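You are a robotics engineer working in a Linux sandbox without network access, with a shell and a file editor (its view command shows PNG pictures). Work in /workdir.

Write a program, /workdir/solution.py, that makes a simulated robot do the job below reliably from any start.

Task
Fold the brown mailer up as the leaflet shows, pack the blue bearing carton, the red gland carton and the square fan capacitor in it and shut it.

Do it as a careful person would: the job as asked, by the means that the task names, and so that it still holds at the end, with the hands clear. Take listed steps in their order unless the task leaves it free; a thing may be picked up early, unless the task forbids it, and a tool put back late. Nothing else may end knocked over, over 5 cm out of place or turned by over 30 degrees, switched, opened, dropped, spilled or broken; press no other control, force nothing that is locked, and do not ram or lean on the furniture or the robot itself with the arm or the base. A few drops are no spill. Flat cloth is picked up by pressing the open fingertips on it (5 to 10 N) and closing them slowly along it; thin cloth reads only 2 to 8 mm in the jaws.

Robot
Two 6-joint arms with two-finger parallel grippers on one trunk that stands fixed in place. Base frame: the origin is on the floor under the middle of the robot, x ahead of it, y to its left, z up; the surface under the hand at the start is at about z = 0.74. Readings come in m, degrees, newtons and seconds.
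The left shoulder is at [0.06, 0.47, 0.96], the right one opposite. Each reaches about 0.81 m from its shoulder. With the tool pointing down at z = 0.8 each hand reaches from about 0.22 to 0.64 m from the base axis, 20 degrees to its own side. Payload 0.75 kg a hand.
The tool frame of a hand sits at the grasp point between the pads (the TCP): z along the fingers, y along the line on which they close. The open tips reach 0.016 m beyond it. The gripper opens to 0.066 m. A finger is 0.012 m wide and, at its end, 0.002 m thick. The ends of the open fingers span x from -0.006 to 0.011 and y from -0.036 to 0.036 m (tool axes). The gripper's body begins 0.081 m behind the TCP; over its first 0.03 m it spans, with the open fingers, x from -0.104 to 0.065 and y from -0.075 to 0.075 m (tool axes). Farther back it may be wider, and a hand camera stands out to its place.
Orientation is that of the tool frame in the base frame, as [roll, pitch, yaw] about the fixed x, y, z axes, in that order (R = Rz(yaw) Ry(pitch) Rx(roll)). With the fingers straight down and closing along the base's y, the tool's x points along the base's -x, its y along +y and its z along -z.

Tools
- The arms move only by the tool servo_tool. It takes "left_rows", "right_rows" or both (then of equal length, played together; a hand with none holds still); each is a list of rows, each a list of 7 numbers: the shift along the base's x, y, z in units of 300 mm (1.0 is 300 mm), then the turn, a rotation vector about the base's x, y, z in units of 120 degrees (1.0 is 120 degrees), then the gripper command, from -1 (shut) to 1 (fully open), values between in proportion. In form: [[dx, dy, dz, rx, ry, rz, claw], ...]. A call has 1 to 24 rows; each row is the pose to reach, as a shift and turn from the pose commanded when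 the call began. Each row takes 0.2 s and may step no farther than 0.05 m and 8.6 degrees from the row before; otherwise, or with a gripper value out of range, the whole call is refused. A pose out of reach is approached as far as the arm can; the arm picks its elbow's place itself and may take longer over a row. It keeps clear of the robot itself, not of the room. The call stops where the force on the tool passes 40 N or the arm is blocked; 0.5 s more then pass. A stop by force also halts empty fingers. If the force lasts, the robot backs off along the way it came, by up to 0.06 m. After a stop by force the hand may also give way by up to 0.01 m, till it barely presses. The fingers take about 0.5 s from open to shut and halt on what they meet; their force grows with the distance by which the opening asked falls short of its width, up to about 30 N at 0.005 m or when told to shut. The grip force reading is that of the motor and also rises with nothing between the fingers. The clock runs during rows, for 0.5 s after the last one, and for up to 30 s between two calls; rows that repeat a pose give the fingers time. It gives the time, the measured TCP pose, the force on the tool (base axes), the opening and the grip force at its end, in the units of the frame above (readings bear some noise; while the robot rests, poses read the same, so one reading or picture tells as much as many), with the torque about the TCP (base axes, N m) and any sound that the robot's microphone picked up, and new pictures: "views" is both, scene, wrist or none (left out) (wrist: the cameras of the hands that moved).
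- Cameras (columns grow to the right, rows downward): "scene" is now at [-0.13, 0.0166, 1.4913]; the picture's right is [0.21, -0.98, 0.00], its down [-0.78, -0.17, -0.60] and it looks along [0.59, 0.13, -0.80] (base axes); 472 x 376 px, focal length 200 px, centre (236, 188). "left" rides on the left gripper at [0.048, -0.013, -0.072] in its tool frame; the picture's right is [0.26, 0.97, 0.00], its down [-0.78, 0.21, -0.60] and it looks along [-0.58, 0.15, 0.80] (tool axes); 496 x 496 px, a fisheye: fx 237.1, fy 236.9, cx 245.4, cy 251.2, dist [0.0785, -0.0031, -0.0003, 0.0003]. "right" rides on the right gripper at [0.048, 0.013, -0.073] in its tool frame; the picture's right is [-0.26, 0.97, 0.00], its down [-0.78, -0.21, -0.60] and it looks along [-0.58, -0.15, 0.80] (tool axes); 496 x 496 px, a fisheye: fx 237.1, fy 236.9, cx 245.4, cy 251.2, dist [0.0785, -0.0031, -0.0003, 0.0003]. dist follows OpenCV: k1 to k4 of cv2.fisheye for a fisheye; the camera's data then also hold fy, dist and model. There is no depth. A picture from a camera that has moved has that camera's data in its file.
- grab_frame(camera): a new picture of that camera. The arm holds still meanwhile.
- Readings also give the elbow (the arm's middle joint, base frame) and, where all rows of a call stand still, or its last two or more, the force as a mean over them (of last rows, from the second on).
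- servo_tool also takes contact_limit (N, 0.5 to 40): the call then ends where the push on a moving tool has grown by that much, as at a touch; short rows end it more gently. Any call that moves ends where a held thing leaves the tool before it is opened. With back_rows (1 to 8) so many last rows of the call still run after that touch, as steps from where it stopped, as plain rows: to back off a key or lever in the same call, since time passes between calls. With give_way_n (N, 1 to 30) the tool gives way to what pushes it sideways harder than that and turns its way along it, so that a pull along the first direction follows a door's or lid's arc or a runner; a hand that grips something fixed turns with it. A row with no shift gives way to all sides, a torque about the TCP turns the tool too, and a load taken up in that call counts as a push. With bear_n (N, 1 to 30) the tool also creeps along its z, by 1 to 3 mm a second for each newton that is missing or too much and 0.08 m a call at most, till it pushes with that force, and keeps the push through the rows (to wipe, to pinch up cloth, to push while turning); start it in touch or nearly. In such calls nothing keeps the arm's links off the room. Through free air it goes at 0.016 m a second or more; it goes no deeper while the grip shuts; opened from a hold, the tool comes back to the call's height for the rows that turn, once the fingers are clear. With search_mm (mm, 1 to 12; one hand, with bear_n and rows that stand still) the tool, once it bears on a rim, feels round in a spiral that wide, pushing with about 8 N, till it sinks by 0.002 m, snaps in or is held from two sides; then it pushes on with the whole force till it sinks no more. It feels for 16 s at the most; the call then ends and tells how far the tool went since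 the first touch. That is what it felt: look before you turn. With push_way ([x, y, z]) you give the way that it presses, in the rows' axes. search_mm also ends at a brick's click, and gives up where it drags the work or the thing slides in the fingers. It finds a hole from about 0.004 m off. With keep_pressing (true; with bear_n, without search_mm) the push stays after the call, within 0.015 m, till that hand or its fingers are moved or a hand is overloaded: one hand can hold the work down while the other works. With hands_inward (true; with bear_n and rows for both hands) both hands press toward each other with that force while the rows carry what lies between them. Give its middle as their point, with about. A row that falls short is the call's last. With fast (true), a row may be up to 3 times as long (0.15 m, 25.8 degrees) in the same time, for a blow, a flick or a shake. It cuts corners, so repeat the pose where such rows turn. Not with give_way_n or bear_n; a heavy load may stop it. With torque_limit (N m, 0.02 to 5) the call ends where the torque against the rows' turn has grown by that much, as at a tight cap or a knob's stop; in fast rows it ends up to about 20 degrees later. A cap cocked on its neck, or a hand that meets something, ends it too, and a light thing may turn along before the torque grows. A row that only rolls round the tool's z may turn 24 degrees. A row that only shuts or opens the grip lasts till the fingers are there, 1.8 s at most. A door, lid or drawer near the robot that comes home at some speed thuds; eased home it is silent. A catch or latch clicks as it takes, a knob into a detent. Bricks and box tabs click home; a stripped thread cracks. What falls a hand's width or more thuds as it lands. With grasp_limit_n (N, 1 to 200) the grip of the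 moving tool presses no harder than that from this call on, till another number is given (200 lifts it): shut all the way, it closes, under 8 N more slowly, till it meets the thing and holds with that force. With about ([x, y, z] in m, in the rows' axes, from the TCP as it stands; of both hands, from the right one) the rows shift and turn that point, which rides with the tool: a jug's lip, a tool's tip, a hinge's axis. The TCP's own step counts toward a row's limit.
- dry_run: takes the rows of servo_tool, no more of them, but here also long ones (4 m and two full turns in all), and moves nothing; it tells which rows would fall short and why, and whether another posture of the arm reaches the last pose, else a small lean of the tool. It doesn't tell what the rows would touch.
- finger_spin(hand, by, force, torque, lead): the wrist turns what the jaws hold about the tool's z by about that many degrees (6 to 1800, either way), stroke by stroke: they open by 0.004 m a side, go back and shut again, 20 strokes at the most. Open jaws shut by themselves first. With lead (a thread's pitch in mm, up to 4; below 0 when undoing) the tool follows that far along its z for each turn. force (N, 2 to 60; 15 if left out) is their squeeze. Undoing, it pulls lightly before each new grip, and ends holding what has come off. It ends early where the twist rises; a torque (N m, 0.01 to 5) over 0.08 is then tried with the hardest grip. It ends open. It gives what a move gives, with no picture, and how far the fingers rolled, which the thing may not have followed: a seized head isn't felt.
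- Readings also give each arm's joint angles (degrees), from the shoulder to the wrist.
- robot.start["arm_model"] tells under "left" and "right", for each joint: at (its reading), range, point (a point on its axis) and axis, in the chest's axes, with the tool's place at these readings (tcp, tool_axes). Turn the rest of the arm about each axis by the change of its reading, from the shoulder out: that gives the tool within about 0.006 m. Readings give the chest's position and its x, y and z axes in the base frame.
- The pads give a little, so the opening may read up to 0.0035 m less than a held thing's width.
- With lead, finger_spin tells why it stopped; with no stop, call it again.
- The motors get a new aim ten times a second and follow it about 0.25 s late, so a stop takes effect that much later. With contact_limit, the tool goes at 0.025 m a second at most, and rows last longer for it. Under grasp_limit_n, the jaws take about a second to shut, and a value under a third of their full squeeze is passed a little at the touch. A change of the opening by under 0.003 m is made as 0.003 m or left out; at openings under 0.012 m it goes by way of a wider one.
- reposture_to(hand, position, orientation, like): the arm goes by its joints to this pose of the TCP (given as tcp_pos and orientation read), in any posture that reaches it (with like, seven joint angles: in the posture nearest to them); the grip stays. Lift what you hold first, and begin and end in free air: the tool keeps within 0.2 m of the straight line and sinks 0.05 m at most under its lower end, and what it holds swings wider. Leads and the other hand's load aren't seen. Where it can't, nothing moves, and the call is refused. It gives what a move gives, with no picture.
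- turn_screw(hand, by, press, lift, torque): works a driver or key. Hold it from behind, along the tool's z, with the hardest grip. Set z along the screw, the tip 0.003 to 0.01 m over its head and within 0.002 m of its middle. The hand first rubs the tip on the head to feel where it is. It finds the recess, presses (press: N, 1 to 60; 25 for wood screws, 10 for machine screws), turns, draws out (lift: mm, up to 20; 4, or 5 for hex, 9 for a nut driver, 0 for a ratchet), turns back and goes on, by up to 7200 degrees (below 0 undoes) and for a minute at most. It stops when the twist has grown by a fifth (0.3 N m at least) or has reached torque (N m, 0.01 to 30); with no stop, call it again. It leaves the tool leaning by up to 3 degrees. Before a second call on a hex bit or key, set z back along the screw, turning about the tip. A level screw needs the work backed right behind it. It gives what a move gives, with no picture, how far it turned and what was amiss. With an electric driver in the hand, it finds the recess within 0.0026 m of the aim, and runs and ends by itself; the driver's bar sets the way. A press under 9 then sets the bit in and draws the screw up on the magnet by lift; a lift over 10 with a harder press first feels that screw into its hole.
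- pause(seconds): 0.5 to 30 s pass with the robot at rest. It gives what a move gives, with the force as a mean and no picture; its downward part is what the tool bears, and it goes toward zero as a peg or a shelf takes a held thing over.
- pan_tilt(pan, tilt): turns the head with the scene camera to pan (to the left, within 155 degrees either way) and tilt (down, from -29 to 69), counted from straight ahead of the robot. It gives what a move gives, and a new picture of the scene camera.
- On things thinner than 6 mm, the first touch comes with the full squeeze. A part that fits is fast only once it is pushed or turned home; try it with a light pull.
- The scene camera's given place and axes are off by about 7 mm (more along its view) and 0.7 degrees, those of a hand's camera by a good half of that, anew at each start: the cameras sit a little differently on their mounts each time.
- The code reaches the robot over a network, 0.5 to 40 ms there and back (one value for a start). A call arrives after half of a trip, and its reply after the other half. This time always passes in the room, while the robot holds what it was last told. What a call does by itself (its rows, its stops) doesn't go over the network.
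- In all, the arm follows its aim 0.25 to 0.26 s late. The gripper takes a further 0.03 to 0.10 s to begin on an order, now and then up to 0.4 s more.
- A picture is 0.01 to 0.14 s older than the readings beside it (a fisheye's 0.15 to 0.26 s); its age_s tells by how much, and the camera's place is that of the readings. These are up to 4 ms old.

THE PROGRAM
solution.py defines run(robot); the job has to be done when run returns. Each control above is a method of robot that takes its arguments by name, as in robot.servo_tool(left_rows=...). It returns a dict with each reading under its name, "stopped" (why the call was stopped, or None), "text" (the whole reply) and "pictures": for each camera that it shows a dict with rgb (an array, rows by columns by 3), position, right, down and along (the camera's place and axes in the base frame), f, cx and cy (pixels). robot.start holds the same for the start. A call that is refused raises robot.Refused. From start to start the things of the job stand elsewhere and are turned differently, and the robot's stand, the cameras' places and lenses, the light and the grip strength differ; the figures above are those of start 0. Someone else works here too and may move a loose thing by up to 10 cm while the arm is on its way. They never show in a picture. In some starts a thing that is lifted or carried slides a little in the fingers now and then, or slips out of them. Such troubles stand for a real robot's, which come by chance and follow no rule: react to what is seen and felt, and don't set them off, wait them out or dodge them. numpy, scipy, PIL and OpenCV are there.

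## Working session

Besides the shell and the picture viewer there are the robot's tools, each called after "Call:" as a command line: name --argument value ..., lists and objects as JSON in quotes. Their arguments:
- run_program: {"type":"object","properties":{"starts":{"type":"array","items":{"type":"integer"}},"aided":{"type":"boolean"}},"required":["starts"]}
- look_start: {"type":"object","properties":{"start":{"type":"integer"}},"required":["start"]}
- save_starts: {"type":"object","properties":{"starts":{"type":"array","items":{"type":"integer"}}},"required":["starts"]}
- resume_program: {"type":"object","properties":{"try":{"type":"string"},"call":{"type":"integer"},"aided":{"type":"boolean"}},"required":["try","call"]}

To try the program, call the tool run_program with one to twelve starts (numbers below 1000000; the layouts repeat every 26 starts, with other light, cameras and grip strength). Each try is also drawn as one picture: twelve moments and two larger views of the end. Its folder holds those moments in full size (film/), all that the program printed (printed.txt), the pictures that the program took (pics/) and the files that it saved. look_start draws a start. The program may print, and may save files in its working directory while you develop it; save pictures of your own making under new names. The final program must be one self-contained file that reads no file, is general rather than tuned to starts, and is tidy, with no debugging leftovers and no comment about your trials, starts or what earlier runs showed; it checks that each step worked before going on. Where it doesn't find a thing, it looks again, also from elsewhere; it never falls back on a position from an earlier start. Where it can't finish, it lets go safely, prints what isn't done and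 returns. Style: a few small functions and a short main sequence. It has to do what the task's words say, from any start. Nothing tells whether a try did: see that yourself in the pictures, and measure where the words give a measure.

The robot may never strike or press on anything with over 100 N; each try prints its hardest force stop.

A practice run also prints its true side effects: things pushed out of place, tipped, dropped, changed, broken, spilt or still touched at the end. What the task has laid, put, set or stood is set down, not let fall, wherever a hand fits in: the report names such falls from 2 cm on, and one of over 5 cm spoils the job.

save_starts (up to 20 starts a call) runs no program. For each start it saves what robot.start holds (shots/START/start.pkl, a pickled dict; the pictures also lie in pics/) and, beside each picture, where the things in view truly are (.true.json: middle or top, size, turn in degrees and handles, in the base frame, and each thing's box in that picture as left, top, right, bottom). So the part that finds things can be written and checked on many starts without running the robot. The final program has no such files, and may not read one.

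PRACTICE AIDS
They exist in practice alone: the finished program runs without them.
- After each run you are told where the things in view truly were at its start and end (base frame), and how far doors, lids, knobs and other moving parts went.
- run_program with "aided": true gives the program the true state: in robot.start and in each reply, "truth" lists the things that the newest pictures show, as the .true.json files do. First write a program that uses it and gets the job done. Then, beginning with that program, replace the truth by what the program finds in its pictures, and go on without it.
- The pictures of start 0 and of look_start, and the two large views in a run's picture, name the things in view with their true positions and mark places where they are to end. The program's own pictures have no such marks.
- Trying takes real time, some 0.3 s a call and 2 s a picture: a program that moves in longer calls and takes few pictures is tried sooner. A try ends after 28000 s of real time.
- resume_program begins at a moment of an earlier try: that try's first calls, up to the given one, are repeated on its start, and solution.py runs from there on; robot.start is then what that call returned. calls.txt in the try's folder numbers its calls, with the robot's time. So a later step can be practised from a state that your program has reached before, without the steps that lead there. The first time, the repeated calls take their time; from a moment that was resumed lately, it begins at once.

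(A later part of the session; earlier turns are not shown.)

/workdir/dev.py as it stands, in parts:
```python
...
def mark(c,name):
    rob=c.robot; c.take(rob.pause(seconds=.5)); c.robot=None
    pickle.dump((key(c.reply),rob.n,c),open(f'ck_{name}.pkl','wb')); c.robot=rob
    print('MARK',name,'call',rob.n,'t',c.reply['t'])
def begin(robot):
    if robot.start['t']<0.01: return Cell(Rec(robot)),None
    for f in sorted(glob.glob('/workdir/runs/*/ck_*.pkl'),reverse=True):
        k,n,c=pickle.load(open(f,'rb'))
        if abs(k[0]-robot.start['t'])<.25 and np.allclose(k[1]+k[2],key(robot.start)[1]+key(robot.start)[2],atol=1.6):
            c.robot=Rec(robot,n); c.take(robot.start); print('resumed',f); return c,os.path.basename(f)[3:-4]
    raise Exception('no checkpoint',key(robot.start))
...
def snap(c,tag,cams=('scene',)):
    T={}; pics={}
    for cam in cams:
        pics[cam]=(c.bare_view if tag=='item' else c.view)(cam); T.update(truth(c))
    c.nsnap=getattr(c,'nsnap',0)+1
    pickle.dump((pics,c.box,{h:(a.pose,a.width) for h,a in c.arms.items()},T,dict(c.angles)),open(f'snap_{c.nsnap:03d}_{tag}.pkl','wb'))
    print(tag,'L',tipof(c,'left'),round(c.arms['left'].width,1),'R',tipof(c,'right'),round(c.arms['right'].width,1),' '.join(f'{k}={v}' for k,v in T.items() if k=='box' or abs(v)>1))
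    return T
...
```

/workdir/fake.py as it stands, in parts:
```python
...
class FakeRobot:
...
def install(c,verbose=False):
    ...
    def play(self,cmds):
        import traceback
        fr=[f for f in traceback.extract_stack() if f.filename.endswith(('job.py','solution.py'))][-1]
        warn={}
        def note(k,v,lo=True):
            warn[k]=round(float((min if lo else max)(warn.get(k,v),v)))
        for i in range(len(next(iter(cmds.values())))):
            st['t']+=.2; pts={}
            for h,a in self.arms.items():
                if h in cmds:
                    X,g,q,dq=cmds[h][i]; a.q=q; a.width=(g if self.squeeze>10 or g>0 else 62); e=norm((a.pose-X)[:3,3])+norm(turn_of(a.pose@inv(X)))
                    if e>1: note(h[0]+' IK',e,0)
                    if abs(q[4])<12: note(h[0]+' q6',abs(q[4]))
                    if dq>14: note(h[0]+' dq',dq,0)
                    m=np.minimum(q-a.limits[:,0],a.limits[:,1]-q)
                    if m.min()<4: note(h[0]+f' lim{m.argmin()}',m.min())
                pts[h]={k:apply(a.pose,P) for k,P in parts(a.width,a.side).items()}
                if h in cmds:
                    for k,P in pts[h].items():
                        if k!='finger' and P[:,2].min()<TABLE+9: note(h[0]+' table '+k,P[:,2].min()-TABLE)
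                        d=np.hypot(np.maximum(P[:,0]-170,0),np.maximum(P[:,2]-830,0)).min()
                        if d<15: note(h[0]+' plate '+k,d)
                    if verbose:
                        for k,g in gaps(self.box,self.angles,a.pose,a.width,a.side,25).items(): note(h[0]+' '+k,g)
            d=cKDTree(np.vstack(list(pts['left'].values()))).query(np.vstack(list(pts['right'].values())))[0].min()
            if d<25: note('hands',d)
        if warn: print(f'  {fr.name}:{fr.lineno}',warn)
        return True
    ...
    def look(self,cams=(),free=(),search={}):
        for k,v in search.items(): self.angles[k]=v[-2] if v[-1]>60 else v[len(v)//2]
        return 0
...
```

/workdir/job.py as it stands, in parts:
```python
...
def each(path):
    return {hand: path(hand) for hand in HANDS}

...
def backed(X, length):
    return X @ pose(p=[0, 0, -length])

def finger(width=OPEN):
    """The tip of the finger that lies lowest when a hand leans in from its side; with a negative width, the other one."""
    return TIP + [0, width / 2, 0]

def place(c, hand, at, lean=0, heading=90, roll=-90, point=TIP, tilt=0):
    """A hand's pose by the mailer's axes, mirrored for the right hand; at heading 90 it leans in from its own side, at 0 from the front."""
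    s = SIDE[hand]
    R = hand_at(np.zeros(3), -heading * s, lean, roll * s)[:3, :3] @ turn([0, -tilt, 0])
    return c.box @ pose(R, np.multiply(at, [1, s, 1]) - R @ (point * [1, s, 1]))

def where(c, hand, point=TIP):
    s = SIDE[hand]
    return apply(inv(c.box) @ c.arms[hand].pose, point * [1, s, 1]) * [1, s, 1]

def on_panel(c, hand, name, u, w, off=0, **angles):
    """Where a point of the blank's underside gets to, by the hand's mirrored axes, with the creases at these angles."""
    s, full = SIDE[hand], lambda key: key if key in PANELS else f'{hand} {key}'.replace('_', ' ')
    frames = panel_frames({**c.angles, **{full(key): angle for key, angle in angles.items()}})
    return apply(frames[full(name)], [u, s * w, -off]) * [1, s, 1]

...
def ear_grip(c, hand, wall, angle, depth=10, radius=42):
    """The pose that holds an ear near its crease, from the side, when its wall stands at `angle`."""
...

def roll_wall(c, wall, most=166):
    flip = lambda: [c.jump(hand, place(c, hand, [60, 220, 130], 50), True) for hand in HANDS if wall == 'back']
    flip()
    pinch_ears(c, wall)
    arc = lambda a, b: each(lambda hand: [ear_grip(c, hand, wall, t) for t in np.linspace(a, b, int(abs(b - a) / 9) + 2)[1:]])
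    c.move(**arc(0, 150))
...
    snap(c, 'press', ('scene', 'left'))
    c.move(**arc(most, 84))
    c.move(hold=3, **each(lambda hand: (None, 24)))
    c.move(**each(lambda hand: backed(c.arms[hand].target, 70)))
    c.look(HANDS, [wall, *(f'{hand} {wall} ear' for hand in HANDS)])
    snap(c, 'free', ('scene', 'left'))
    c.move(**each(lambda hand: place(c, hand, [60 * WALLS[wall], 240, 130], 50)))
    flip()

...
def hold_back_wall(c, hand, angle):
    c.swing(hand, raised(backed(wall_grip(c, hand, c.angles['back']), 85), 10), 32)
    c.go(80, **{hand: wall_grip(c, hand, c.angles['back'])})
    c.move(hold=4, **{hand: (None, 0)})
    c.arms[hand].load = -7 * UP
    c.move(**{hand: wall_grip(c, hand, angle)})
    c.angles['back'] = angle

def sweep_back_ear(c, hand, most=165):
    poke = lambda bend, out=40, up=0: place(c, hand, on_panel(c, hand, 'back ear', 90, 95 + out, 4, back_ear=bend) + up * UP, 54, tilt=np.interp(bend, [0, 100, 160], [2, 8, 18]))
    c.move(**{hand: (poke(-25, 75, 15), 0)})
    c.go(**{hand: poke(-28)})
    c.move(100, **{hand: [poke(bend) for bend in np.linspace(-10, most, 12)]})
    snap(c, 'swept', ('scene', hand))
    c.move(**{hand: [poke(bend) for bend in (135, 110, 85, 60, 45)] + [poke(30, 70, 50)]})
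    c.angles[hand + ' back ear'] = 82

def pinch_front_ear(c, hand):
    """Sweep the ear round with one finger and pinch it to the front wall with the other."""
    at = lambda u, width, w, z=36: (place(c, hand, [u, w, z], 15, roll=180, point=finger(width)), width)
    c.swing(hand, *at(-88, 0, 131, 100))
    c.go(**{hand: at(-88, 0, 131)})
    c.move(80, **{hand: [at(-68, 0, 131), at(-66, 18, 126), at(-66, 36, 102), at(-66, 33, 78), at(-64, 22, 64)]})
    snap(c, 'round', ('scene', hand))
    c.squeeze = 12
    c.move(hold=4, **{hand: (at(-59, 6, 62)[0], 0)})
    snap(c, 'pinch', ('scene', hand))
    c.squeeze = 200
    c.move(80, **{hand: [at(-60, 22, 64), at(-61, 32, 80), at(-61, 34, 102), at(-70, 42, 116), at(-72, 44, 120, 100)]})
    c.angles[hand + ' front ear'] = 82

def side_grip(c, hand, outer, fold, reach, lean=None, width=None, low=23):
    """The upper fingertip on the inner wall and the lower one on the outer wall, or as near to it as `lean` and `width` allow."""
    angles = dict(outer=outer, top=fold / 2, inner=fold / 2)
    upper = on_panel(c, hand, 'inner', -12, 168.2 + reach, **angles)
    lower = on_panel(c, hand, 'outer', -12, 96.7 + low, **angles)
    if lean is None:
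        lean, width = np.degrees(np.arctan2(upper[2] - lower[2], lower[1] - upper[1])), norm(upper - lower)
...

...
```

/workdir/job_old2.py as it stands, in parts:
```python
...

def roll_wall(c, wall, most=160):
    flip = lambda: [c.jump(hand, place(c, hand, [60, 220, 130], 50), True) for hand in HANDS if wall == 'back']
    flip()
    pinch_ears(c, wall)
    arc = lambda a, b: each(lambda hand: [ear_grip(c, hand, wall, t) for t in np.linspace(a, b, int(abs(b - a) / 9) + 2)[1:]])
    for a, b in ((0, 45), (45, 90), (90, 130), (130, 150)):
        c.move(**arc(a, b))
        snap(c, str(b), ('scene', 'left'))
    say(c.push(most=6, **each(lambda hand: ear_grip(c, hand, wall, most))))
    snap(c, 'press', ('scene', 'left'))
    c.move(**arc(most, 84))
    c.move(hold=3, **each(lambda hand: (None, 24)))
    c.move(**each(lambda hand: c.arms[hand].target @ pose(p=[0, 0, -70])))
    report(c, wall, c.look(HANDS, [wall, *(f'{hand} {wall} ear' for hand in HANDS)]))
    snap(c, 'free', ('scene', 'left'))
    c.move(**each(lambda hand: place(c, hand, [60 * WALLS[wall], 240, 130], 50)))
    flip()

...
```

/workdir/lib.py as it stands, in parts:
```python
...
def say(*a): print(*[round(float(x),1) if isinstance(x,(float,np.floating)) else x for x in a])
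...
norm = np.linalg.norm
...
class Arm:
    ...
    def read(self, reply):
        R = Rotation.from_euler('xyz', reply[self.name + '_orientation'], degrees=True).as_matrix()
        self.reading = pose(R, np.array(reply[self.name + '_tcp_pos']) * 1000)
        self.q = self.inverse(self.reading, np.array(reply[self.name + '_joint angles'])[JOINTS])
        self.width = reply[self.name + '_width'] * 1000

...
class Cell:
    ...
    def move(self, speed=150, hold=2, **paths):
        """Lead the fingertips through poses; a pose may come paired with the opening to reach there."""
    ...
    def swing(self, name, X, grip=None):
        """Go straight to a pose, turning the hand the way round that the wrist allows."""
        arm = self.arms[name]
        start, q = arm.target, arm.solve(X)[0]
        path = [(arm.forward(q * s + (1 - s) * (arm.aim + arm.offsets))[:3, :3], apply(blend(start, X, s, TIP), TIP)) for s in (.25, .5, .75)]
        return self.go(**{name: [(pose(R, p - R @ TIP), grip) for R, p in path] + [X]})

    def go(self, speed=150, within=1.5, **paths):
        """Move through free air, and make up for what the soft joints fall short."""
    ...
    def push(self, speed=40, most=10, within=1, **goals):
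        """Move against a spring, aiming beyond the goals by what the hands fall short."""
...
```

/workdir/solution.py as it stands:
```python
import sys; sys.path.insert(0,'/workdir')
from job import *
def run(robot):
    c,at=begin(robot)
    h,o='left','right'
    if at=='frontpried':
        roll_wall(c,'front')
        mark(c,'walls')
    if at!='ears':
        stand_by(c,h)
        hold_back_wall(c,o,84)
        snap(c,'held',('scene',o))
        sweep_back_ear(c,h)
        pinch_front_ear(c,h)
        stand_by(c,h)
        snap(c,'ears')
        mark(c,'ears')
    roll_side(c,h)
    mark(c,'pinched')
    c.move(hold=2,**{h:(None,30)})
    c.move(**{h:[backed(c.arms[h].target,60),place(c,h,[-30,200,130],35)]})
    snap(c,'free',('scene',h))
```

Call:
resume_program --try "028_start25" --call 289 --aided true

```text
start 25: the program ran to its end; ended at 503 s after 111 calls; force stops 0; side effects: spares box back is still touched; spares box right back ear is still touched; picture: runs/030_start25/film.png
truly, at the start (base frame, m): brown mailer middle [0.243, 0.058, 0.741], turned -94.0 degrees; blue bearing carton middle [0.4, 0.296, 0.748], turned 110.0 degrees; brown mailer inside top [0.247, 0.058, 0.743], turned -94.0 degrees; red gland carton middle [0.571, 0.367, 0.749], turned 108.0 degrees; square fan capacitor middle [0.488, -0.165, 0.748], turned -101.0 degrees; brown mailer right back ear middle [0.321, -0.068, 0.741], turned to 0.0 degrees (shut 90.0, open 0.0); brown mailer right outer wall middle [0.234, -0.072, 0.741], turned to -0.0 degrees (shut 90.0, open 0.0); brown mailer right wall top middle [0.231, -0.107, 0.741], turned to 0.0 degrees (shut 90.0, open 0.0); brown mailer back wall middle [0.331, 0.052, 0.741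], turned to -0.0 degrees (shut 90.0, open 0.0); brown mailer right inner wall middle [0.229, -0.141, 0.741], turned to 0.0 degrees (shut 90.0, open 0.0); brown mailer right lid wing middle [0.409, -0.064, 0.741], turned to 0.0 degrees (shut 90.0, open 0.0); brown mailer right front ear middle [0.148, -0.056, 0.741], turned to -0.0 degrees (shut 90.0, open 0.0); brown mailer left inner wall middle [0.256, 0.257, 0.741], turned to 0.0 degrees (shut 90.0, open 0.0); brown mailer lid middle [0.417, 0.046, 0.741], turned to -0.0 degrees (shut 90.0, open 0.0); brown mailer front wall middle [0.155, 0.064, 0.741], turned to -0.0 degrees (shut 90.0, open 0.0); brown mailer left wall top middle [0.254, 0.222, 0.741], turned to 0.0 degrees (shut 90.0, open 0.0)
truly, at the end (base frame, m): brown mailer middle [0.374, -0.014, 0.742], turned -87.0 degrees; blue bearing carton middle [0.398, 0.44, 0.748], turned 112.0 degrees; brown mailer inside top [0.378, -0.014, 0.743], turned -87.0 degrees; red gland carton middle [0.571, 0.367, 0.749], turned 108.0 degrees; square fan capacitor middle [0.488, -0.165, 0.748], turned -101.0 degrees; brown mailer right back ear middle [0.442, -0.131, 0.771], turned to -6.5 degrees (shut 90.0, open 0.0); brown mailer right lid wing middle [0.444, -0.121, 0.86], turned to 0.6 degrees (shut 90.0, open 0.0); brown mailer right outer wall middle [0.381, -0.144, 0.742], turned to 0.6 degrees (shut 90.0, open 0.0); brown mailer back wall middle [0.433, -0.011, 0.773], turned to 85.9 degrees (shut 90.0, open 0.0); brown mailer right wall top middle [0.382, -0.179, 0.742], turned to 0.2 degrees (shut 90.0, open 0.0); brown mailer lid middle [0.439, -0.011, 0.859], turned to 0.0 degrees (shut 90.0, open 0.0); brown mailer left inner wall middle [0.367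, 0.144, 0.779], turned to 27.9 degrees (shut 90.0, open 0.0); brown mailer right front ear middle [0.32, -0.137, 0.771], turned to -4.3 degrees (shut 90.0, open 0.0); brown mailer right inner wall middle [0.384, -0.212, 0.75], turned to 14.4 degrees (shut 90.0, open 0.0); brown mailer left lid wing middle [0.433, 0.099, 0.86], turned to 1.2 degrees (shut 90.0, open 0.0); brown mailer left wall top middle [0.367, 0.148, 0.746], turned to 70.3 degrees (shut 90.0, open 0.0)
truly, parts that move: brown mailer right back ear turns from 90 (shut) to 0 (open) degrees: 0 at the start, -41.8 to 37 on the way, -6.5 at the end; brown mailer right outer wall turns from 90 (shut) to 0 (open) degrees: -0 at the start, -1.3 to 3 on the way, 0.6 at the end; brown mailer right wall top turns from 90 (shut) to 0 (open) degrees: 0 at the start, 0 to 6.8 on the way, 0.2 at the end; brown mailer back wall turns from 90 (shut) to 0 (open) degrees: -0 at the start, -0.1 to 149.7 on the way, 85.9 at the end; brown mailer right inner wall turns from 90 (shut) to 0 (open) degrees: 0 at the start, 0 to 39.7 on the way, 14.4 at the end; brown mailer right lid wing turns from 90 (shut) to 0 (open) degrees: 0 at the start, 0 to 3.9 on the way, 0.6 at the end; brown mailer right front ear turns from 90 (shut) to 0 (open) degrees: -0 at the start, -41.9 to 44.2 on the way, -4.3 at the end; brown mailer left inner wall turns from 90 (shut) to 0 (open) degrees: 0 at the start, 0 to 56.6 on the way, 27.9 at the end
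.6] 24.1 R [ 59.6 -85.2  48.9] 2.0 box=([0.38, -0.011, 0.742], 1.0, 0) RbackE=-7.3 Rwing=1.1 back=86.3 RfrontE=-4.2 Rinner=14.4 LfrontE=-3.8 Linner=16.4 front=84.3
swept L [42.9 57.8 36.2] 0.0 R [ 58.8 -86.   49. ] 2.0 box=([0.378, -0.012, 0.742], 2.0, 0) LbackE=167.4 RbackE=-7.2 Rwing=1.1 back=86.1 Lwing=1.2 LfrontE=-3.8 front=84.3
round L [-57.4  64.   34.8] 21.5 R [ 62.8 -90.6  48.7] 2.3 box=([0.387, -0.015, 0.741], 0.0, 0) RbackE=-7.8 LfrontE=2.8 Rwing=1.1 front=106.3 back=88.4 LbackE=85.9 RfrontE=-4.2
pinch L [-59.8  61.3  35.2] 0.0 R [ 62.3 -90.1  48.7] 2.3 box=([0.385, -0.015, 0.742], 0.0, 0) RbackE=-7.8 LfrontE=2.8 Rwing=1.1 front=96.0 back=88.2 LbackE=85.9 RfrontE=-4.2
ears L [-60.3 198.7 134. ] 42.6 R [ 60.  -88.3  48.6] 2.0 box=([0.382, -0.014, 0.741], 1.0, 0) RbackE=-8.1 back=87.1 RfrontE=-4.2 Rinner=14.4 LfrontE=2.7 Linner=16.4 front=88.3
MARK ears call 361 t 469.4
5 L [-10.4 107.6  62.3] 63.0 R [ 59.1 -88.8  48. ] 2.3 box=([0.375, -0.018, 0.741], 4.0, 0) RbackE=-5.1 Linner=56.6 LbackE=85.8 Louter=2.6 LfrontE=2.8 Ltop=81.7 Lwing=1.2 back=85.8
6 L [-11.2  82.1  47.3] 60.1 R [ 59.  -88.8  48. ] 2.3 box=([0.375, -0.018, 0.741], 4.0, 0) RbackE=-5.1 LbackE=91.9 Linner=52.5 LfrontE=2.5 Ltop=114.2 Lwing=1.2 back=85.8
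7 L [-12.5  80.1  42.2] 51.5 R [ 58.9 -88.7  48. ] 2.3 box=([0.375, -0.017, 0.741], 4.0, 0) RbackE=-5.2 LbackE=90.7 Linner=50.0 LfrontE=2.5 Ltop=115.2 Lwing=1.2 back=85.9
8 L [-12.7  82.3  35.2] 39.3 R [ 58.8 -88.6  48. ] 2.3 box=([0.375, -0.017, 0.741], 4.0, 0) RbackE=-5.3 LbackE=90.9 Linner=48.9 LfrontE=2.5 Ltop=116.2 back=85.9 Lwing=1.2
9 L [-12.4  89.   27.1] 27.1 R [ 58.7 -88.5  48. ] 2.0 box=([0.375, -0.017, 0.741], 4.0, 0) RbackE=-5.5 Linner=48.9 LbackE=93.1 LfrontE=2.5 Ltop=118.3 back=85.9 Lwing=1.2
10 L [-12.7  93.4  23.9] 17.2 R [ 58.7 -88.5  48. ] 2.0 box=([0.375, -0.017, 0.741], 4.0, 0) RbackE=-5.5 Linner=47.9 LbackE=94.0 LfrontE=2.5 Ltop=119.9 back=85.9 Lwing=1.2
11 L [-12.8  96.4  21.8] 10.9 R [ 58.4 -88.4  48. ] 2.0 box=([0.375, -0.017, 0.741], 3.0, 0) Linner=47.0 RbackE=-5.6 LbackE=94.5 LfrontE=2.5 Ltop=121.0 back=85.9 Lwing=1.2
shut L [-12.8  95.   22.4] 0.0 R [ 56.5 -86.5  48.3] 2.0 box=([0.375, -0.014, 0.742], 2.0, 0) RbackE=-7.2 Linner=50.8 LbackE=95.3 LfrontE=2.5 Ltop=119.5 back=86.1 front=86.7 Lwing=1.2
MARK pinched call 396 t 497.2
free L [-32.7 201.1 131.8] 30.0 R [ 56.5 -86.5  48.3] 2.0 box=([0.374, -0.014, 0.742], 3.0, 0) RbackE=-6.5 back=85.9 Linner=27.9 RfrontE=-4.3 Rinner=14.4 Lwing=1.2 Ltop=70.3 LfrontE=2.5
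```

```bash
cd /workdir && head -12 runs/030_start25/printed.txt | cut -c1-260; ls runs/030_start25 | grep snap; python3 show.py 030 "[11,12,13,14,15]" 4 400 ""
```

```text
resumed /workdir/runs/028_start25/ck_frontpried.pkl
look l r n 321 moved 2.6 [384.6  -4.2   0.1] err [2.6 0.8 0.1] Linner=20/16.4 Rinner=20/14.4
fork L [-98.4 109.5  21. ] 16.2 R [ -99.6 -111.3   20.2] 15.8 box=([0.383, -0.01, 0.748], 1.0, 6) LfrontE=21.1 RfrontE=27.1 Linner=16.4 Rinner=14.4 LbackE=-5.0 RbackE=-8.2
pinch L [-98.5  98.8  10. ] 3.6 R [ -98.5 -103.6    6.2] 2.0 box=([0.386, -0.01, 0.743], 2.0, 1) LfrontE=38.1 RfrontE=44.2 Linner=16.4 Rinner=14.4 LbackE=-5.0 RbackE=-8.3
{'left': array([ -1.8,   2.2, -10.7]), 'right': array([-2.9, -2.5, -6.3])}
press L [-15.6 100.4  28.7] 4.3 R [ -14.4 -100.1   24.3] 4.0 box=([0.388, -0.01, 0.741], -1.0, 0) LfrontE=-38.3 RfrontE=-40.0 RbackE=-8.3 Linner=16.4 LbackE=-5.0 Rinner=14.4 front=151.4
look l r n 295 moved 6.3 [381.9  -8.4   1. ] err [1.9 1.6 0. ] Linner=20/16.4 Rinner=20/14.4
free L [-56.5 158.8  93.1] 24.1 R [ -58.7 -155.    90.5] 24.1 box=([0.38, -0.01, 0.742], 1.0, 0) RfrontE=-4.2 LfrontE=-3.8 Linner=16.4 Rinner=14.4 LbackE=-5.0 RbackE=-8.3 Lwing=1.3
MARK walls call 324 t 416.3
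held L [-60.4 199.7 130.6] 24.1 R [ 59.6 -85.2  48.9] 2.0 box=([0.38, -0.011, 0.742], 1.0, 0) RbackE=-7.3 Rwing=1.1 back=86.3 RfrontE=-4.2 Rinner=14.4 LfrontE=-3.8 Linner=16.4 front=84.3
swept L [42.9 57.8 36.2] 0.0 R [ 58.8 -86.   49. ] 2.0 box=([0.378, -0.012, 0.742], 2.0, 0) LbackE=167.4 RbackE=-7.2 Rwing=1.1 back=86.1 Lwing=1.2 LfrontE=-3.8 front=84.3
round L [-57.4  64.   34.8] 21.5 R [ 62.8 -90.6  48.7] 2.3 box=([0.387, -0.015, 0.741], 0.0, 0) RbackE=-7.8 LfrontE=2.8 Rwing=1.1 front=106.3 back=88.4 LbackE=85.9 RfrontE=-4.2
snap_007_fork.pkl
snap_008_pinch.pkl
snap_009_press.pkl
snap_010_free.pkl
snap_011_held.pkl
snap_012_swept.pkl
snap_013_round.pkl
snap_014_pinch.pkl
snap_015_ears.pkl
snap_016_5.pkl
snap_017_6.pkl
snap_018_7.pkl
snap_019_8.pkl
snap_020_9.pkl
snap_021_10.pkl
snap_022_11.pkl
snap_023_shut.pkl
snap_024_free.pkl
```

View /workdir/v/a.png

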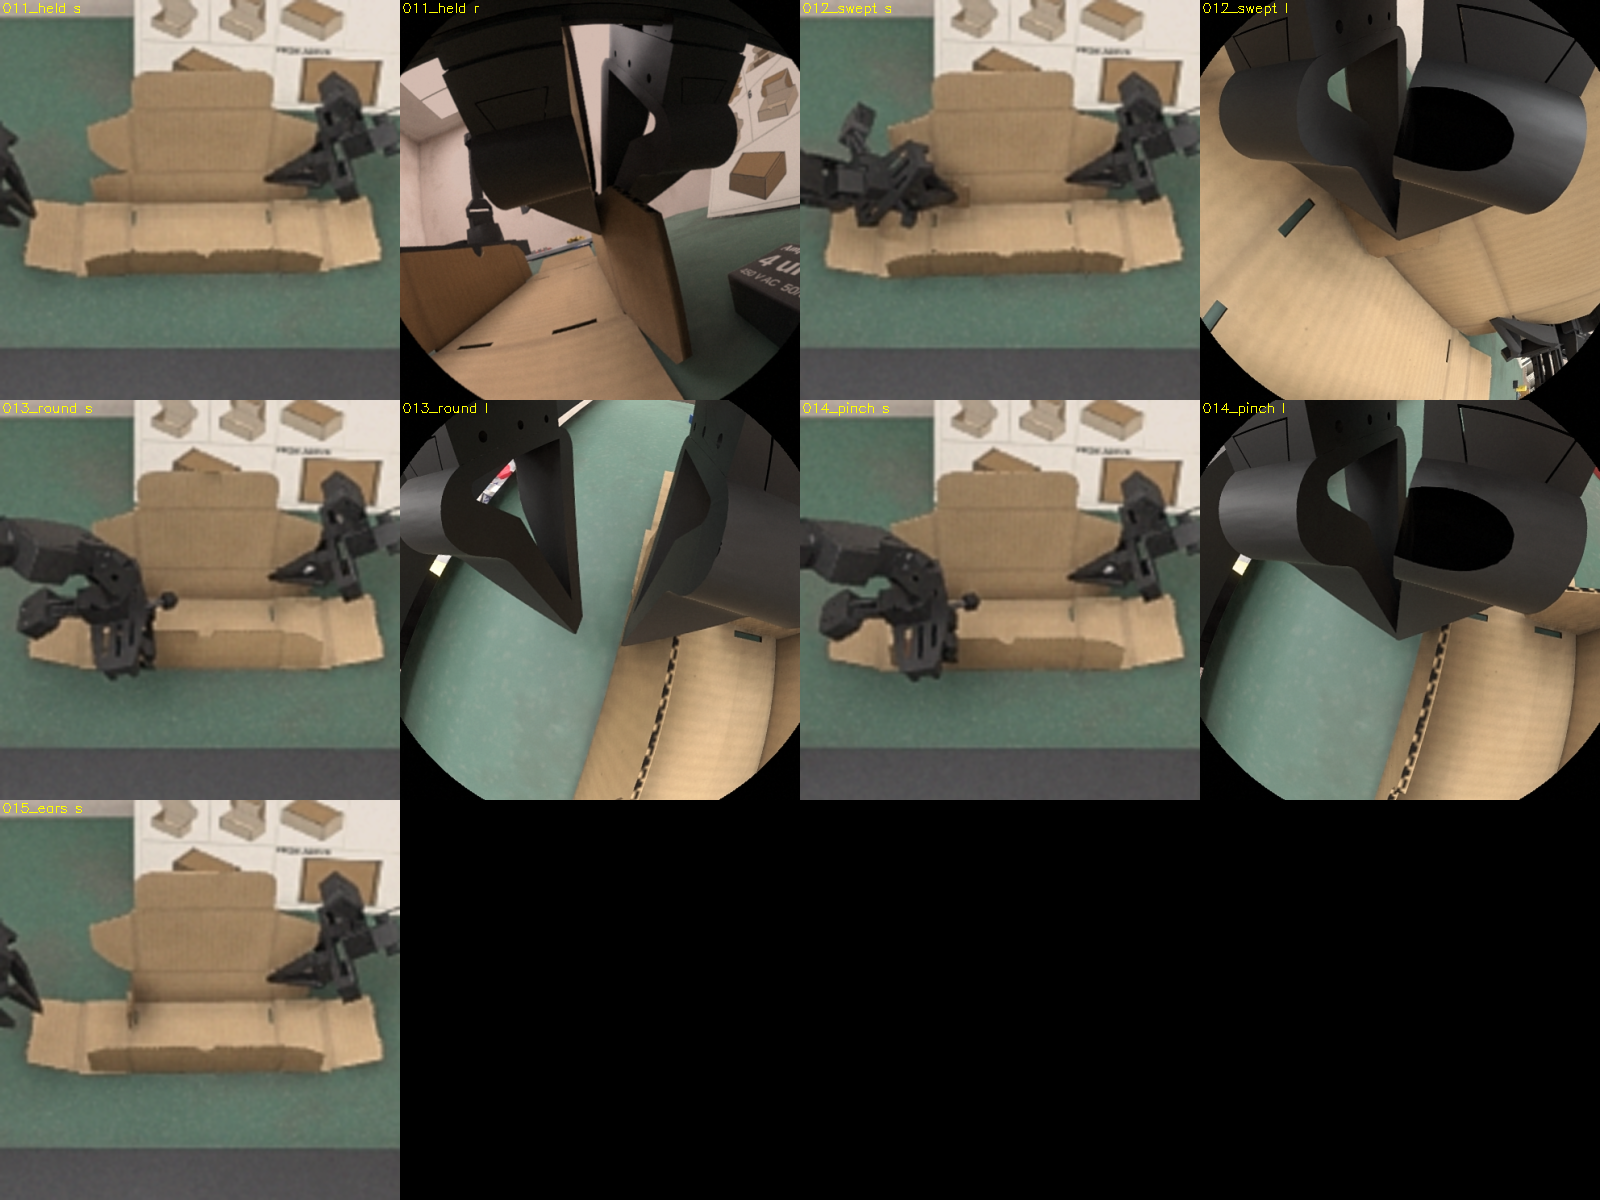

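```bash
cd /workdir
python3 - <<'E'
s=open('job.py').read()
i=s.index('def pinch_front_ear'); j=s.index('def side_grip')
s=s[:i]+'''def pinch_front_ear(c, hand):
    """Sweep the ear round with one finger and pinch it to the front wall with the other."""
    at = lambda u, width, w, z=28: (place(c, hand, [u, w, z], 35, roll=180, point=finger(width)), width)
    c.swing(hand, *at(-88, 0, 150, 90))
    c.go(**{hand: at(-88, 0, 139)})
    c.move(80, **{hand: [at(-66, 0, 139), at(-66, 22, 137), at(-66, 42, 125), at(-66, 48, 103)]})
    snap(c, 'round', ('scene', hand))
    c.move(80, **{hand: [at(-66, 42, 78), at(-64, 24, 62)]})
    c.squeeze = 12
    c.move(hold=4, **{hand: (at(-59, 6, 60)[0], 0)})
    snap(c, 'pinch', ('scene', hand))
    c.squeeze = 200
    c.move(80, **{hand: [at(-59, 22, 62), at(-59, 34, 80), at(-59, 38, 102), at(-72, 50, 116), at(-72, 50, 150, 90)]})
    c.angles[hand + ' front ear'] = 86

'''+s[j:]
s=s.replace("def roll_wall(c, wall, most=166)","def roll_wall(c, wall, most=160)").replace("    say(c.push(most=12, **each(lambda hand: ear_grip(c, hand, wall, most))))\n","").replace("arc(0, 150)","arc(0, most)").replace("arc(most, 84)","arc(most, 90)")
s=s.replace("c.angles[hand + ' back ear'] = 82","c.angles[hand + ' back ear'] = 86")
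open('job.py','w').write(s)
s=open('solution.py').read()
s=s.replace("        snap(c,'ears')\n","        c.look([h],['front','back','left front ear','left back ear'])\n        snap(c,'ears',('scene',h))\n").replace("hold_back_wall(c,o,84)","hold_back_wall(c,o,86)")
open('solution.py','w').write(s)
E
python3 fake.py walls -v | tail -22
```

```text
  hold_back_wall:320 {'r finger/right back ear': 0, 'r finger/right wing': 1}
  hold_back_wall:322 {'r finger/right back ear': 1, 'r finger/right wing': 0, 'r rail/right wing': 6}
  sweep_back_ear:328 {'l finger/left back ear': 7}
  sweep_back_ear:329 {'l rail/left inner': 3, 'l rail/left wing': 7, 'l d405/left wing': 4}
  sweep_back_ear:331 {'l rail/left inner': 5}
  pinch_front_ear:339 {'l finger/left front ear': 5}
  pinch_front_ear:341 {'l finger/front': 5, 'l finger/left front ear': 6}
  pinch_front_ear:343 {'l finger/front': 0, 'l finger/left front ear': 0}
  pinch_front_ear:346 {'l finger/front': 0, 'l finger/left front ear': 0}
MARK ears 24
  roll_side:367 {'l d405/left wing': 6}
  roll_side:367 {'l d405/left wing': 0, 'l dq': 21}
  roll_side:367 {'l dq': 24, 'l d405/left wing': 6}
  roll_side:367 {'l d405/left wing': 6, 'l finger/left front ear': 8}
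  roll_side:367 {'l finger/left front ear': 2, 'l d405/lid': 7, 'l d405/left wing': 7}
  roll_side:369 {'l finger/left front ear': 0, 'l d405/lid': 7, 'l d405/left wing': 7}
MARK pinched 32
  run:21 {'l finger/left front ear': 4, 'l d405/lid': 7, 'l d405/left wing': 7}
  run:22 {'l dq': 14}
```

Call:
resume_program --try "030_start25" --call 324 --aided true

```text
start 25: the program ran to its end; ended at 505 s after 82 calls; force stops 0; side effects: spares box back is still touched; spares box right back ear is still touched; picture: runs/031_start25/film.png
truly, at the start (base frame, m): brown mailer middle [0.243, 0.058, 0.741], turned -94.0 degrees; blue bearing carton middle [0.4, 0.296, 0.748], turned 110.0 degrees; brown mailer inside top [0.247, 0.058, 0.743], turned -94.0 degrees; red gland carton middle [0.571, 0.367, 0.749], turned 108.0 degrees; square fan capacitor middle [0.488, -0.165, 0.748], turned -101.0 degrees; brown mailer right back ear middle [0.321, -0.068, 0.741], turned to 0.0 degrees (shut 90.0, open 0.0); brown mailer right outer wall middle [0.234, -0.072, 0.741], turned to -0.0 degrees (shut 90.0, open 0.0); brown mailer right wall top middle [0.231, -0.107, 0.741], turned to 0.0 degrees (shut 90.0, open 0.0); brown mailer back wall middle [0.331, 0.052, 0.741], turned to -0.0 degrees (shut 90.0, open 0.0); brown mailer right inner wall middle [0.229, -0.141, 0.741], turned to 0.0 degrees (shut 90.0, open 0.0); brown mailer right lid wing middle [0.409, -0.064, 0.741], turned to 0.0 degrees (shut 90.0, open 0.0); brown mailer right front ear middle [0.148, -0.056, 0.741], turned to -0.0 degrees (shut 90.0, open 0.0); brown mailer left inner wall middle [0.256, 0.257, 0.741], turned to 0.0 degrees (shut 90.0, open 0.0);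 brown mailer lid middle [0.417, 0.046, 0.741], turned to -0.0 degrees (shut 90.0, open 0.0); brown mailer front wall middle [0.155, 0.064, 0.741], turned to -0.0 degrees (shut 90.0, open 0.0); brown mailer left wall top middle [0.254, 0.222, 0.741], turned to 0.0 degrees (shut 90.0, open 0.0)
truly, at the end (base frame, m): brown mailer middle [0.375, -0.012, 0.744], turned -88.0 degrees; blue bearing carton middle [0.398, 0.44, 0.748], turned 112.0 degrees; brown mailer inside top [0.379, -0.012, 0.745], turned -88.0 degrees; red gland carton middle [0.571, 0.367, 0.749], turned 108.0 degrees; square fan capacitor middle [0.488, -0.165, 0.748], turned -101.0 degrees; brown mailer right back ear middle [0.44, -0.13, 0.771], turned to -6.8 degrees (shut 90.0, open 0.0); brown mailer right lid wing middle [0.441, -0.123, 0.859], turned to 1.0 degrees (shut 90.0, open 0.0); brown mailer right outer wall middle [0.379, -0.142, 0.741], turned to 1.3 degrees (shut 90.0, open 0.0); brown mailer back wall middle [0.433, -0.011, 0.775], turned to 87.1 degrees (shut 90.0, open 0.0); brown mailer right wall top middle [0.381, -0.177, 0.742], turned to 0.2 degrees (shut 90.0, open 0.0); brown mailer lid middle [0.437, -0.013, 0.862], turned to 0.2 degrees (shut 90.0, open 0.0); brown mailer left wall top middle [0.37, 0.124, 0.799], turned to 55.4 degrees (shut 90.0, open 0.0); brown mailer left inner wall middle [0.371, 0.098, 0.82], turned to 37.4 degrees (shut 90.0, open 0.0); brown mailer right front ear middle [0.318, -0.135, 0.771], turned to -4.3 degrees (shut 90.0, open 0.0); brown mailer right inner wall middle [0.382, -0.21, 0.749], turned to 14.4 degrees (shut 90.0, open 0.0); brown mailer left lid wing middle [0.432, 0.097, 0.864], turned to 1.2 degrees (shut 90.0, open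 0.0)
truly, parts that move: brown mailer right back ear turns from 90 (shut) to 0 (open) degrees: 0 at the start, -8.3 to 0 on the way, -6.8 at the end; brown mailer right outer wall turns from 90 (shut) to 0 (open) degrees: -0 at the start, -0.3 to 1.3 on the way, 1.3 at the end; brown mailer right wall top turns from 90 (shut) to 0 (open) degrees: 0 at the start, 0 to 0.3 on the way, 0.2 at the end; brown mailer back wall turns from 90 (shut) to 0 (open) degrees: -0 at the start, -0 to 88.2 on the way, 87.1 at the end; brown mailer right inner wall turns from 90 (shut) to 0 (open) degrees: 0 at the start, 0 to 14.4 on the way, 14.4 at the end; brown mailer right lid wing turns from 90 (shut) to 0 (open) degrees: 0 at the start, 0 to 1.1 on the way, 1 at the end; brown mailer right front ear turns from 90 (shut) to 0 (open) degrees: -0 at the start, -41.9 to 44.2 on the way, -4.3 at the end; brown mailer left inner wall turns from 90 (shut) to 0 (open) degrees: 0 at the start, 0 to 66.8 on the way, 37.4 at the end
kE=-5.8 Rwing=1.1 back=87.5 Lwing=1.2 LfrontE=-3.8 front=84.2
round L [-42.8 103.3  27.4] 48.5 R [ 56.6 -87.8  47.6] 2.0 box=([0.378, -0.012, 0.742], 1.0, 0) LfrontE=84.0 RbackE=-7.6 Rwing=1.1 LbackE=85.8 Linner=16.4 back=88.2 front=90.3
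pinch L [-59.   59.3  24.8] 6.9 R [ 56.7 -88.1  47.5] 2.0 box=([0.376, -0.014, 0.741], 2.0, 0) LfrontE=172.0 RbackE=-5.9 Rwing=1.1 front=88.4 LbackE=85.7 back=87.6
look l n 304 moved 3.5 [381.7 -11.7   1.1] err [3.7 1.3 0.1] Linner=20/16.4 Rinner=20/14.4
ears L [-60.5 201.3 133.3] 50.2 R [ 56.4 -84.4  47.5] 2.0 box=([0.378, -0.013, 0.741], 1.0, 0) RbackE=-6.8 Rwing=1.1 back=87.9 RfrontE=-4.2 Rinner=14.4 Linner=16.4 front=84.7 Lwing=1.2
MARK ears call 366 t 472.2
5 L [-10.1 106.4  62.4] 62.4 R [ 58.2 -86.6  47.6] 2.0 box=([0.378, -0.016, 0.741], 2.0, 0) Ltop=6.2 RbackE=-6.3 Louter=89.1 Linner=28.4 LfrontE=89.4 LbackE=89.4 Lwing=1.2 back=87.8
6 L [-9.2 83.  50.4] 59.7 R [ 58.2 -86.6  47.6] 2.0 box=([0.378, -0.016, 0.741], 2.0, 0) Ltop=41.8 Louter=90.4 RbackE=-6.3 LfrontE=90.4 Linner=42.8 Lwing=1.2 back=87.8 front=84.6
7 L [-9.9 80.4 45.4] 51.5 R [ 57.7 -86.2  47.6] 2.0 box=([0.378, -0.015, 0.741], 2.0, 0) Ltop=59.6 Louter=90.4 Linner=44.4 RbackE=-6.3 LfrontE=90.0 Lwing=1.2 back=87.7 front=84.6
8 L [-11.1  82.5  38.3] 38.9 R [ 57.7 -86.1  47.5] 2.0 box=([0.378, -0.015, 0.741], 2.0, 0) Ltop=86.7 Louter=88.3 Linner=42.3 LfrontE=89.5 RbackE=-6.3 Lwing=1.2 back=87.7 front=84.6
   !! 494.0 ['stopped in row 5 (left hand): the held thing left the tool; the commanded pose is now the measured one']
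9 L [-12.5  87.7  28.4] 27.1 R [ 56.2 -85.   47.4] 2.0 box=([0.377, -0.014, 0.742], 2.0, 0) Louter=89.4 Linner=58.0 LfrontE=89.4 Ltop=96.3 RbackE=-6.3 back=87.7 front=85.5 Lwing=1.2
10 L [-10.2  90.   31.9] 20.5 R [ 56.7 -85.5  47.5] 2.0 box=([0.378, -0.013, 0.743], 1.0, 1) Louter=89.1 Linner=65.1 LfrontE=89.4 Ltop=96.4 RbackE=-6.4 back=88.2 front=85.6 Lwing=1.2
11 L [-9.7 90.5 33.7] 20.1 R [ 56.3 -85.   47.5] 2.0 box=([0.378, -0.013, 0.742], 1.0, 0) Linner=65.7 Louter=89.1 Ltop=96.0 LfrontE=89.4 RbackE=-6.7 back=88.2 front=85.6 Lwing=1.2
shut L [-9.7 90.5 33.7] 20.1 R [ 56.3 -85.   47.5] 2.0 box=([0.378, -0.013, 0.742], 1.0, 0) Linner=66.4 Louter=89.1 Ltop=95.5 LfrontE=89.4 RbackE=-6.7 back=88.2 front=85.6 Lwing=1.2
MARK pinched call 402 t 500.3
free L [-28.  196.8 141.3] 30.0 R [ 55.2 -84.1  47.6] 2.0 box=([0.375, -0.012, 0.744], 2.0, 1) RbackE=-6.8 Router=1.3 back=87.1 Ltop=55.4 Linner=37.4 RfrontE=-4.3 Rinner=14.4 Lwing=1.2 Louter=50.5
```

```bash
cd /workdir
python3 - <<'E'
s=open('job.py').read()
i=s.index('def side_grip')
s=s[:i]+'''def side_grip(c, hand, outer, fold, reach=36, lean=None, width=None):
    """The upper fingertip on the inner wall and the lower one on the outer wall, or as near to it as `lean` and `width` allow."""
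    top = min(.47 * fold, 64)
    upper = on_panel(c, hand, 'inner', -12, 168.2 + reach, outer=outer, top=top, inner=fold - top)
    lower = on_panel(c, hand, 'outer', -12, 127.7, outer=outer)
    if lean is None:
        lean, width = np.degrees(np.arctan2(upper[2] - lower[2], lower[1] - upper[1])), norm(upper - lower)
    return place(c, hand, upper, lean, point=finger(-width), tilt=np.interp(lean, [10, 45], [20, 6])), width

def side_path(c, hand):
    return [side_grip(c, hand, *a) for a in (
        (0, 4, 50, 45, 0), (8, 20, 44, 45, 0), (30, 30, 42, 47, 0), (45, 36, 40, 49, 20), (60, 44, 37, 50, 54), (80, 60, 36, 50, 60),
        (90, 90), (90, 112), (90, 135), (90, 155), (90, 170), (90, 180))]

def roll_side(c, hand):
    c.move(**{hand: (place(c, hand, [-12, 245, 60], 45), 0)})
    c.go(**{hand: place(c, hand, [-12, 240, 7], 45)})
    for k, p in enumerate(side_path(c, hand)):
        c.move(60, **{hand: p})
        if k > 5: snap(c, str(k), ('scene', hand))
    c.move(hold=4, **{hand: (None, 0)})
    snap(c, 'shut', ('scene', hand))
    c.move(**{hand: side_grip(c, hand, 90, 180, 39, -6, 9)[0]})
    snap(c, 'drawn', ('scene', hand))
'''
open('job.py','w').write(s)
E
python3 fake.py ears -v | tail -22
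```

```text
  roll_side:367 {'l d405/left wing': 5}
  roll_side:367 {'l d405/left wing': 6, 'l dq': 19}
  roll_side:367 {'l dq': 24, 'l d405/left wing': 6}
  roll_side:367 {'l d405/lid': 6}
  roll_side:367 {'l finger/left front ear': 6, 'l d405/lid': 2, 'l d405/tuck': 1}
  roll_side:367 {'l finger/left front ear': 5, 'l d405/lid': 1, 'l d405/tuck': 0, 'l d405/left wing': 7}
  roll_side:369 {'l finger/left front ear': 1, 'l d405/lid': 1, 'l d405/tuck': 0, 'l d405/left wing': 7}
  roll_side:371 {'l finger/left front ear': 0, 'l d405/lid': 0, 'l d405/tuck': 1, 'l d405/left wing': 5}
MARK pinched 8
  run:21 {'l finger/left front ear': 4, 'l d405/lid': 0, 'l d405/tuck': 3, 'l d405/left wing': 5}
```

Call:
resume_program --try "031_start25" --call 366 --aided true

```text
start 25: the program ran to its end; ended at 506 s after 40 calls; force stops 0; side effects: spares box back is still touched; spares box right back ear is still touched; picture: runs/032_start25/film.png
truly, at the start (base frame, m): brown mailer middle [0.243, 0.058, 0.741], turned -94.0 degrees; blue bearing carton middle [0.4, 0.296, 0.748], turned 110.0 degrees; brown mailer inside top [0.247, 0.058, 0.743], turned -94.0 degrees; red gland carton middle [0.571, 0.367, 0.749], turned 108.0 degrees; square fan capacitor middle [0.488, -0.165, 0.748], turned -101.0 degrees; brown mailer right back ear middle [0.321, -0.068, 0.741], turned to 0.0 degrees (shut 90.0, open 0.0); brown mailer right outer wall middle [0.234, -0.072, 0.741], turned to -0.0 degrees (shut 90.0, open 0.0); brown mailer right wall top middle [0.231, -0.107, 0.741], turned to 0.0 degrees (shut 90.0, open 0.0); brown mailer back wall middle [0.331, 0.052, 0.741], turned to -0.0 degrees (shut 90.0, open 0.0); brown mailer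 right inner wall middle [0.229, -0.141, 0.741], turned to 0.0 degrees (shut 90.0, open 0.0); brown mailer right lid wing middle [0.409, -0.064, 0.741], turned to 0.0 degrees (shut 90.0, open 0.0); brown mailer right front ear middle [0.148, -0.056, 0.741], turned to -0.0 degrees (shut 90.0, open 0.0); brown mailer left inner wall middle [0.256, 0.257, 0.741], turned to 0.0 degrees (shut 90.0, open 0.0); brown mailer lid middle [0.417, 0.046, 0.741], turned to -0.0 degrees (shut 90.0, open 0.0); brown mailer front wall middle [0.155, 0.064, 0.741], turned to -0.0 degrees (shut 90.0, open 0.0); brown mailer left wall top middle [0.254, 0.222, 0.741], turned to 0.0 degrees (shut 90.0, open 0.0)
truly, at the end (base frame, m): brown mailer middle [0.373, -0.01, 0.744], turned -88.0 degrees; blue bearing carton middle [0.398, 0.44, 0.748], turned 112.0 degrees; brown mailer inside top [0.377, -0.01, 0.746], turned -88.0 degrees; red gland carton middle [0.571, 0.367, 0.749], turned 108.0 degrees; square fan capacitor middle [0.488, -0.165, 0.748], turned -101.0 degrees; brown mailer right back ear middle [0.438, -0.128, 0.771], turned to -7.0 degrees (shut 90.0, open 0.0); brown mailer right lid wing middle [0.439, -0.121, 0.859], turned to 1.0 degrees (shut 90.0, open 0.0); brown mailer right outer wall middle [0.377, -0.14, 0.741], turned to 1.5 degrees (shut 90.0, open 0.0); brown mailer back wall middle [0.431, -0.009, 0.776], turned to 87.0 degrees (shut 90.0, open 0.0); brown mailer right wall top middle [0.379, -0.174, 0.742], turned to 0.2 degrees (shut 90.0, open 0.0); brown mailer left wall top middle [0.368, 0.126, 0.8], turned to 55.9 degrees (shut 90.0, open 0.0); brown mailer lid middle [0.435, -0.011, 0.862], turned to 0.2 degrees (shut 90.0, open 0.0); brown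 mailer left inner wall middle [0.369, 0.099, 0.82], turned to 38.7 degrees (shut 90.0, open 0.0); brown mailer right front ear middle [0.316, -0.132, 0.771], turned to -4.3 degrees (shut 90.0, open 0.0); brown mailer right inner wall middle [0.38, -0.208, 0.749], turned to 14.4 degrees (shut 90.0, open 0.0); brown mailer left lid wing middle [0.431, 0.099, 0.865], turned to 1.2 degrees (shut 90.0, open 0.0)
truly, parts that move: brown mailer right back ear turns from 90 (shut) to 0 (open) degrees: 0 at the start, -8.3 to 0 on the way, -7 at the end; brown mailer right outer wall turns from 90 (shut) to 0 (open) degrees: -0 at the start, -0 to 1.5 on the way, 1.5 at the end; brown mailer right wall top turns from 90 (shut) to 0 (open) degrees: 0 at the start, 0 to 0.3 on the way, 0.2 at the end; brown mailer back wall turns from 90 (shut) to 0 (open) degrees: -0 at the start, -0 to 88.2 on the way, 87 at the end; brown mailer right inner wall turns from 90 (shut) to 0 (open) degrees: 0 at the start, 0 to 14.4 on the way, 14.4 at the end; brown mailer right lid wing turns from 90 (shut) to 0 (open) degrees: 0 at the start, 0 to 1.1 on the way, 1 at the end; brown mailer right front ear turns from 90 (shut) to 0 (open) degrees: -0 at the start, -4.3 to -0 on the way, -4.3 at the end; brown mailer left inner wall turns from 90 (shut) to 0 (open) degrees: 0 at the start, 0 to 71.1 on the way, 38.7 at the end
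resumed /workdir/runs/031_start25/ck_ears.pkl
6 L [-10.5  81.2  53.1] 57.8 R [ 57.8 -86.5  47.4] 2.0 box=([0.378, -0.015, 0.741], 2.0, 0) Ltop=45.4 Louter=90.4 Linner=41.4 RbackE=-6.5 LfrontE=90.1 LbackE=90.0 Lwing=1.2 back=88.0 front=84.7
7 L [-10.8  79.4  47.8] 48.8 R [ 57.4 -86.1  47.4] 2.0 box=([0.378, -0.015, 0.741], 2.0, 0) Ltop=64.2 Linner=41.5 Louter=90.3 RbackE=-6.5 LfrontE=89.9 LbackE=89.9 Lwing=1.2 back=87.9 front=84.7
8 L [-12.3  85.7  36.3] 37.3 R [ 56.7 -85.5  47.6] 2.0 box=([0.377, -0.014, 0.741], 2.0, 0) Ltop=94.1 Louter=89.2 Linner=43.1 LfrontE=89.4 RbackE=-6.5 LbackE=89.4 back=87.8 Lwing=1.2 front=84.9
9 L [-12.2  89.4  32.6] 25.1 R [ 56.4 -85.1  47.6] 2.0 box=([0.377, -0.014, 0.741], 2.0, 0) Louter=88.9 Ltop=95.8 Linner=61.0 LfrontE=89.5 RbackE=-6.5 LbackE=89.4 back=87.8 Lwing=1.2 front=85.5
10 L [-12.1  92.3  33. ] 19.5 R [ 54.8 -83.4  47.6] 2.0 box=([0.376, -0.012, 0.741], 1.0, 0) Linner=65.1 Ltop=96.5 Louter=89.1 LfrontE=89.4 RbackE=-6.5 LbackE=89.4 back=87.9 front=85.6 Lwing=1.2
11 L [-12.   93.7  33.2] 19.1 R [ 53.6 -82.1  47.5] 2.0 box=([0.376, -0.01, 0.741], 1.0, 0) Ltop=96.2 Linner=65.5 Louter=89.1 LfrontE=89.4 RbackE=-7.0 LbackE=89.4 back=87.9 front=85.6 Lwing=1.2
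shut L [-12.   93.8  33.2] 19.1 R [ 53.6 -82.1  47.4] 2.3 box=([0.376, -0.01, 0.741], 1.0, 0) Linner=66.2 Ltop=95.7 Louter=89.1 LfrontE=89.4 RbackE=-7.1 LbackE=89.4 back=87.9 front=85.6 Lwing=1.2
drawn L [-12.1  93.4  34.1] 20.5 R [ 53.6 -82.1  47.4] 2.3 box=([0.376, -0.01, 0.741], 1.0, 0) Linner=69.2 Ltop=92.9 Louter=89.7 LfrontE=89.5 RbackE=-7.2 LbackE=89.5 back=87.9 front=85.6 Lwing=1.2
MARK pinched call 402 t 501.4
free L [-30.  201.1 130.9] 30.4 R [ 53.  -81.6  47.5] 2.0 box=([0.373, -0.01, 0.744], 2.0, 1) RbackE=-7.0 Router=1.5 back=87.0 Ltop=55.9 Linner=38.7 RfrontE=-4.3 Rinner=14.4 Lwing=1.2 Louter=50.9
```

```bash
cd /workdir
cat > solution.py <<'E'
import sys; sys.path.insert(0,'/workdir')
from job import *
def run(robot):
    c,at=begin(robot)
    h,o='left','right'
    arm=c.arms[h]
    pivot=where(c,h,finger(arm.width)); say(pivot)
    for lean in (2,8,13,17,12,7,2,-3,-7):
        c.move(hold=3,**{h:(place(c,h,pivot,lean,point=finger(arm.width),tilt=20),0)})
        snap(c,str(lean),('scene',h))
    mark(c,'rocked')
    c.move(hold=2,**{h:(None,30)})
    c.move(**{h:[backed(c.arms[h].target,60),place(c,h,[-30,200,130],35)]})
    snap(c,'free',('scene',h))
E
python3 fake.py pinched | tail
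```

```text
MARK rocked 2
```

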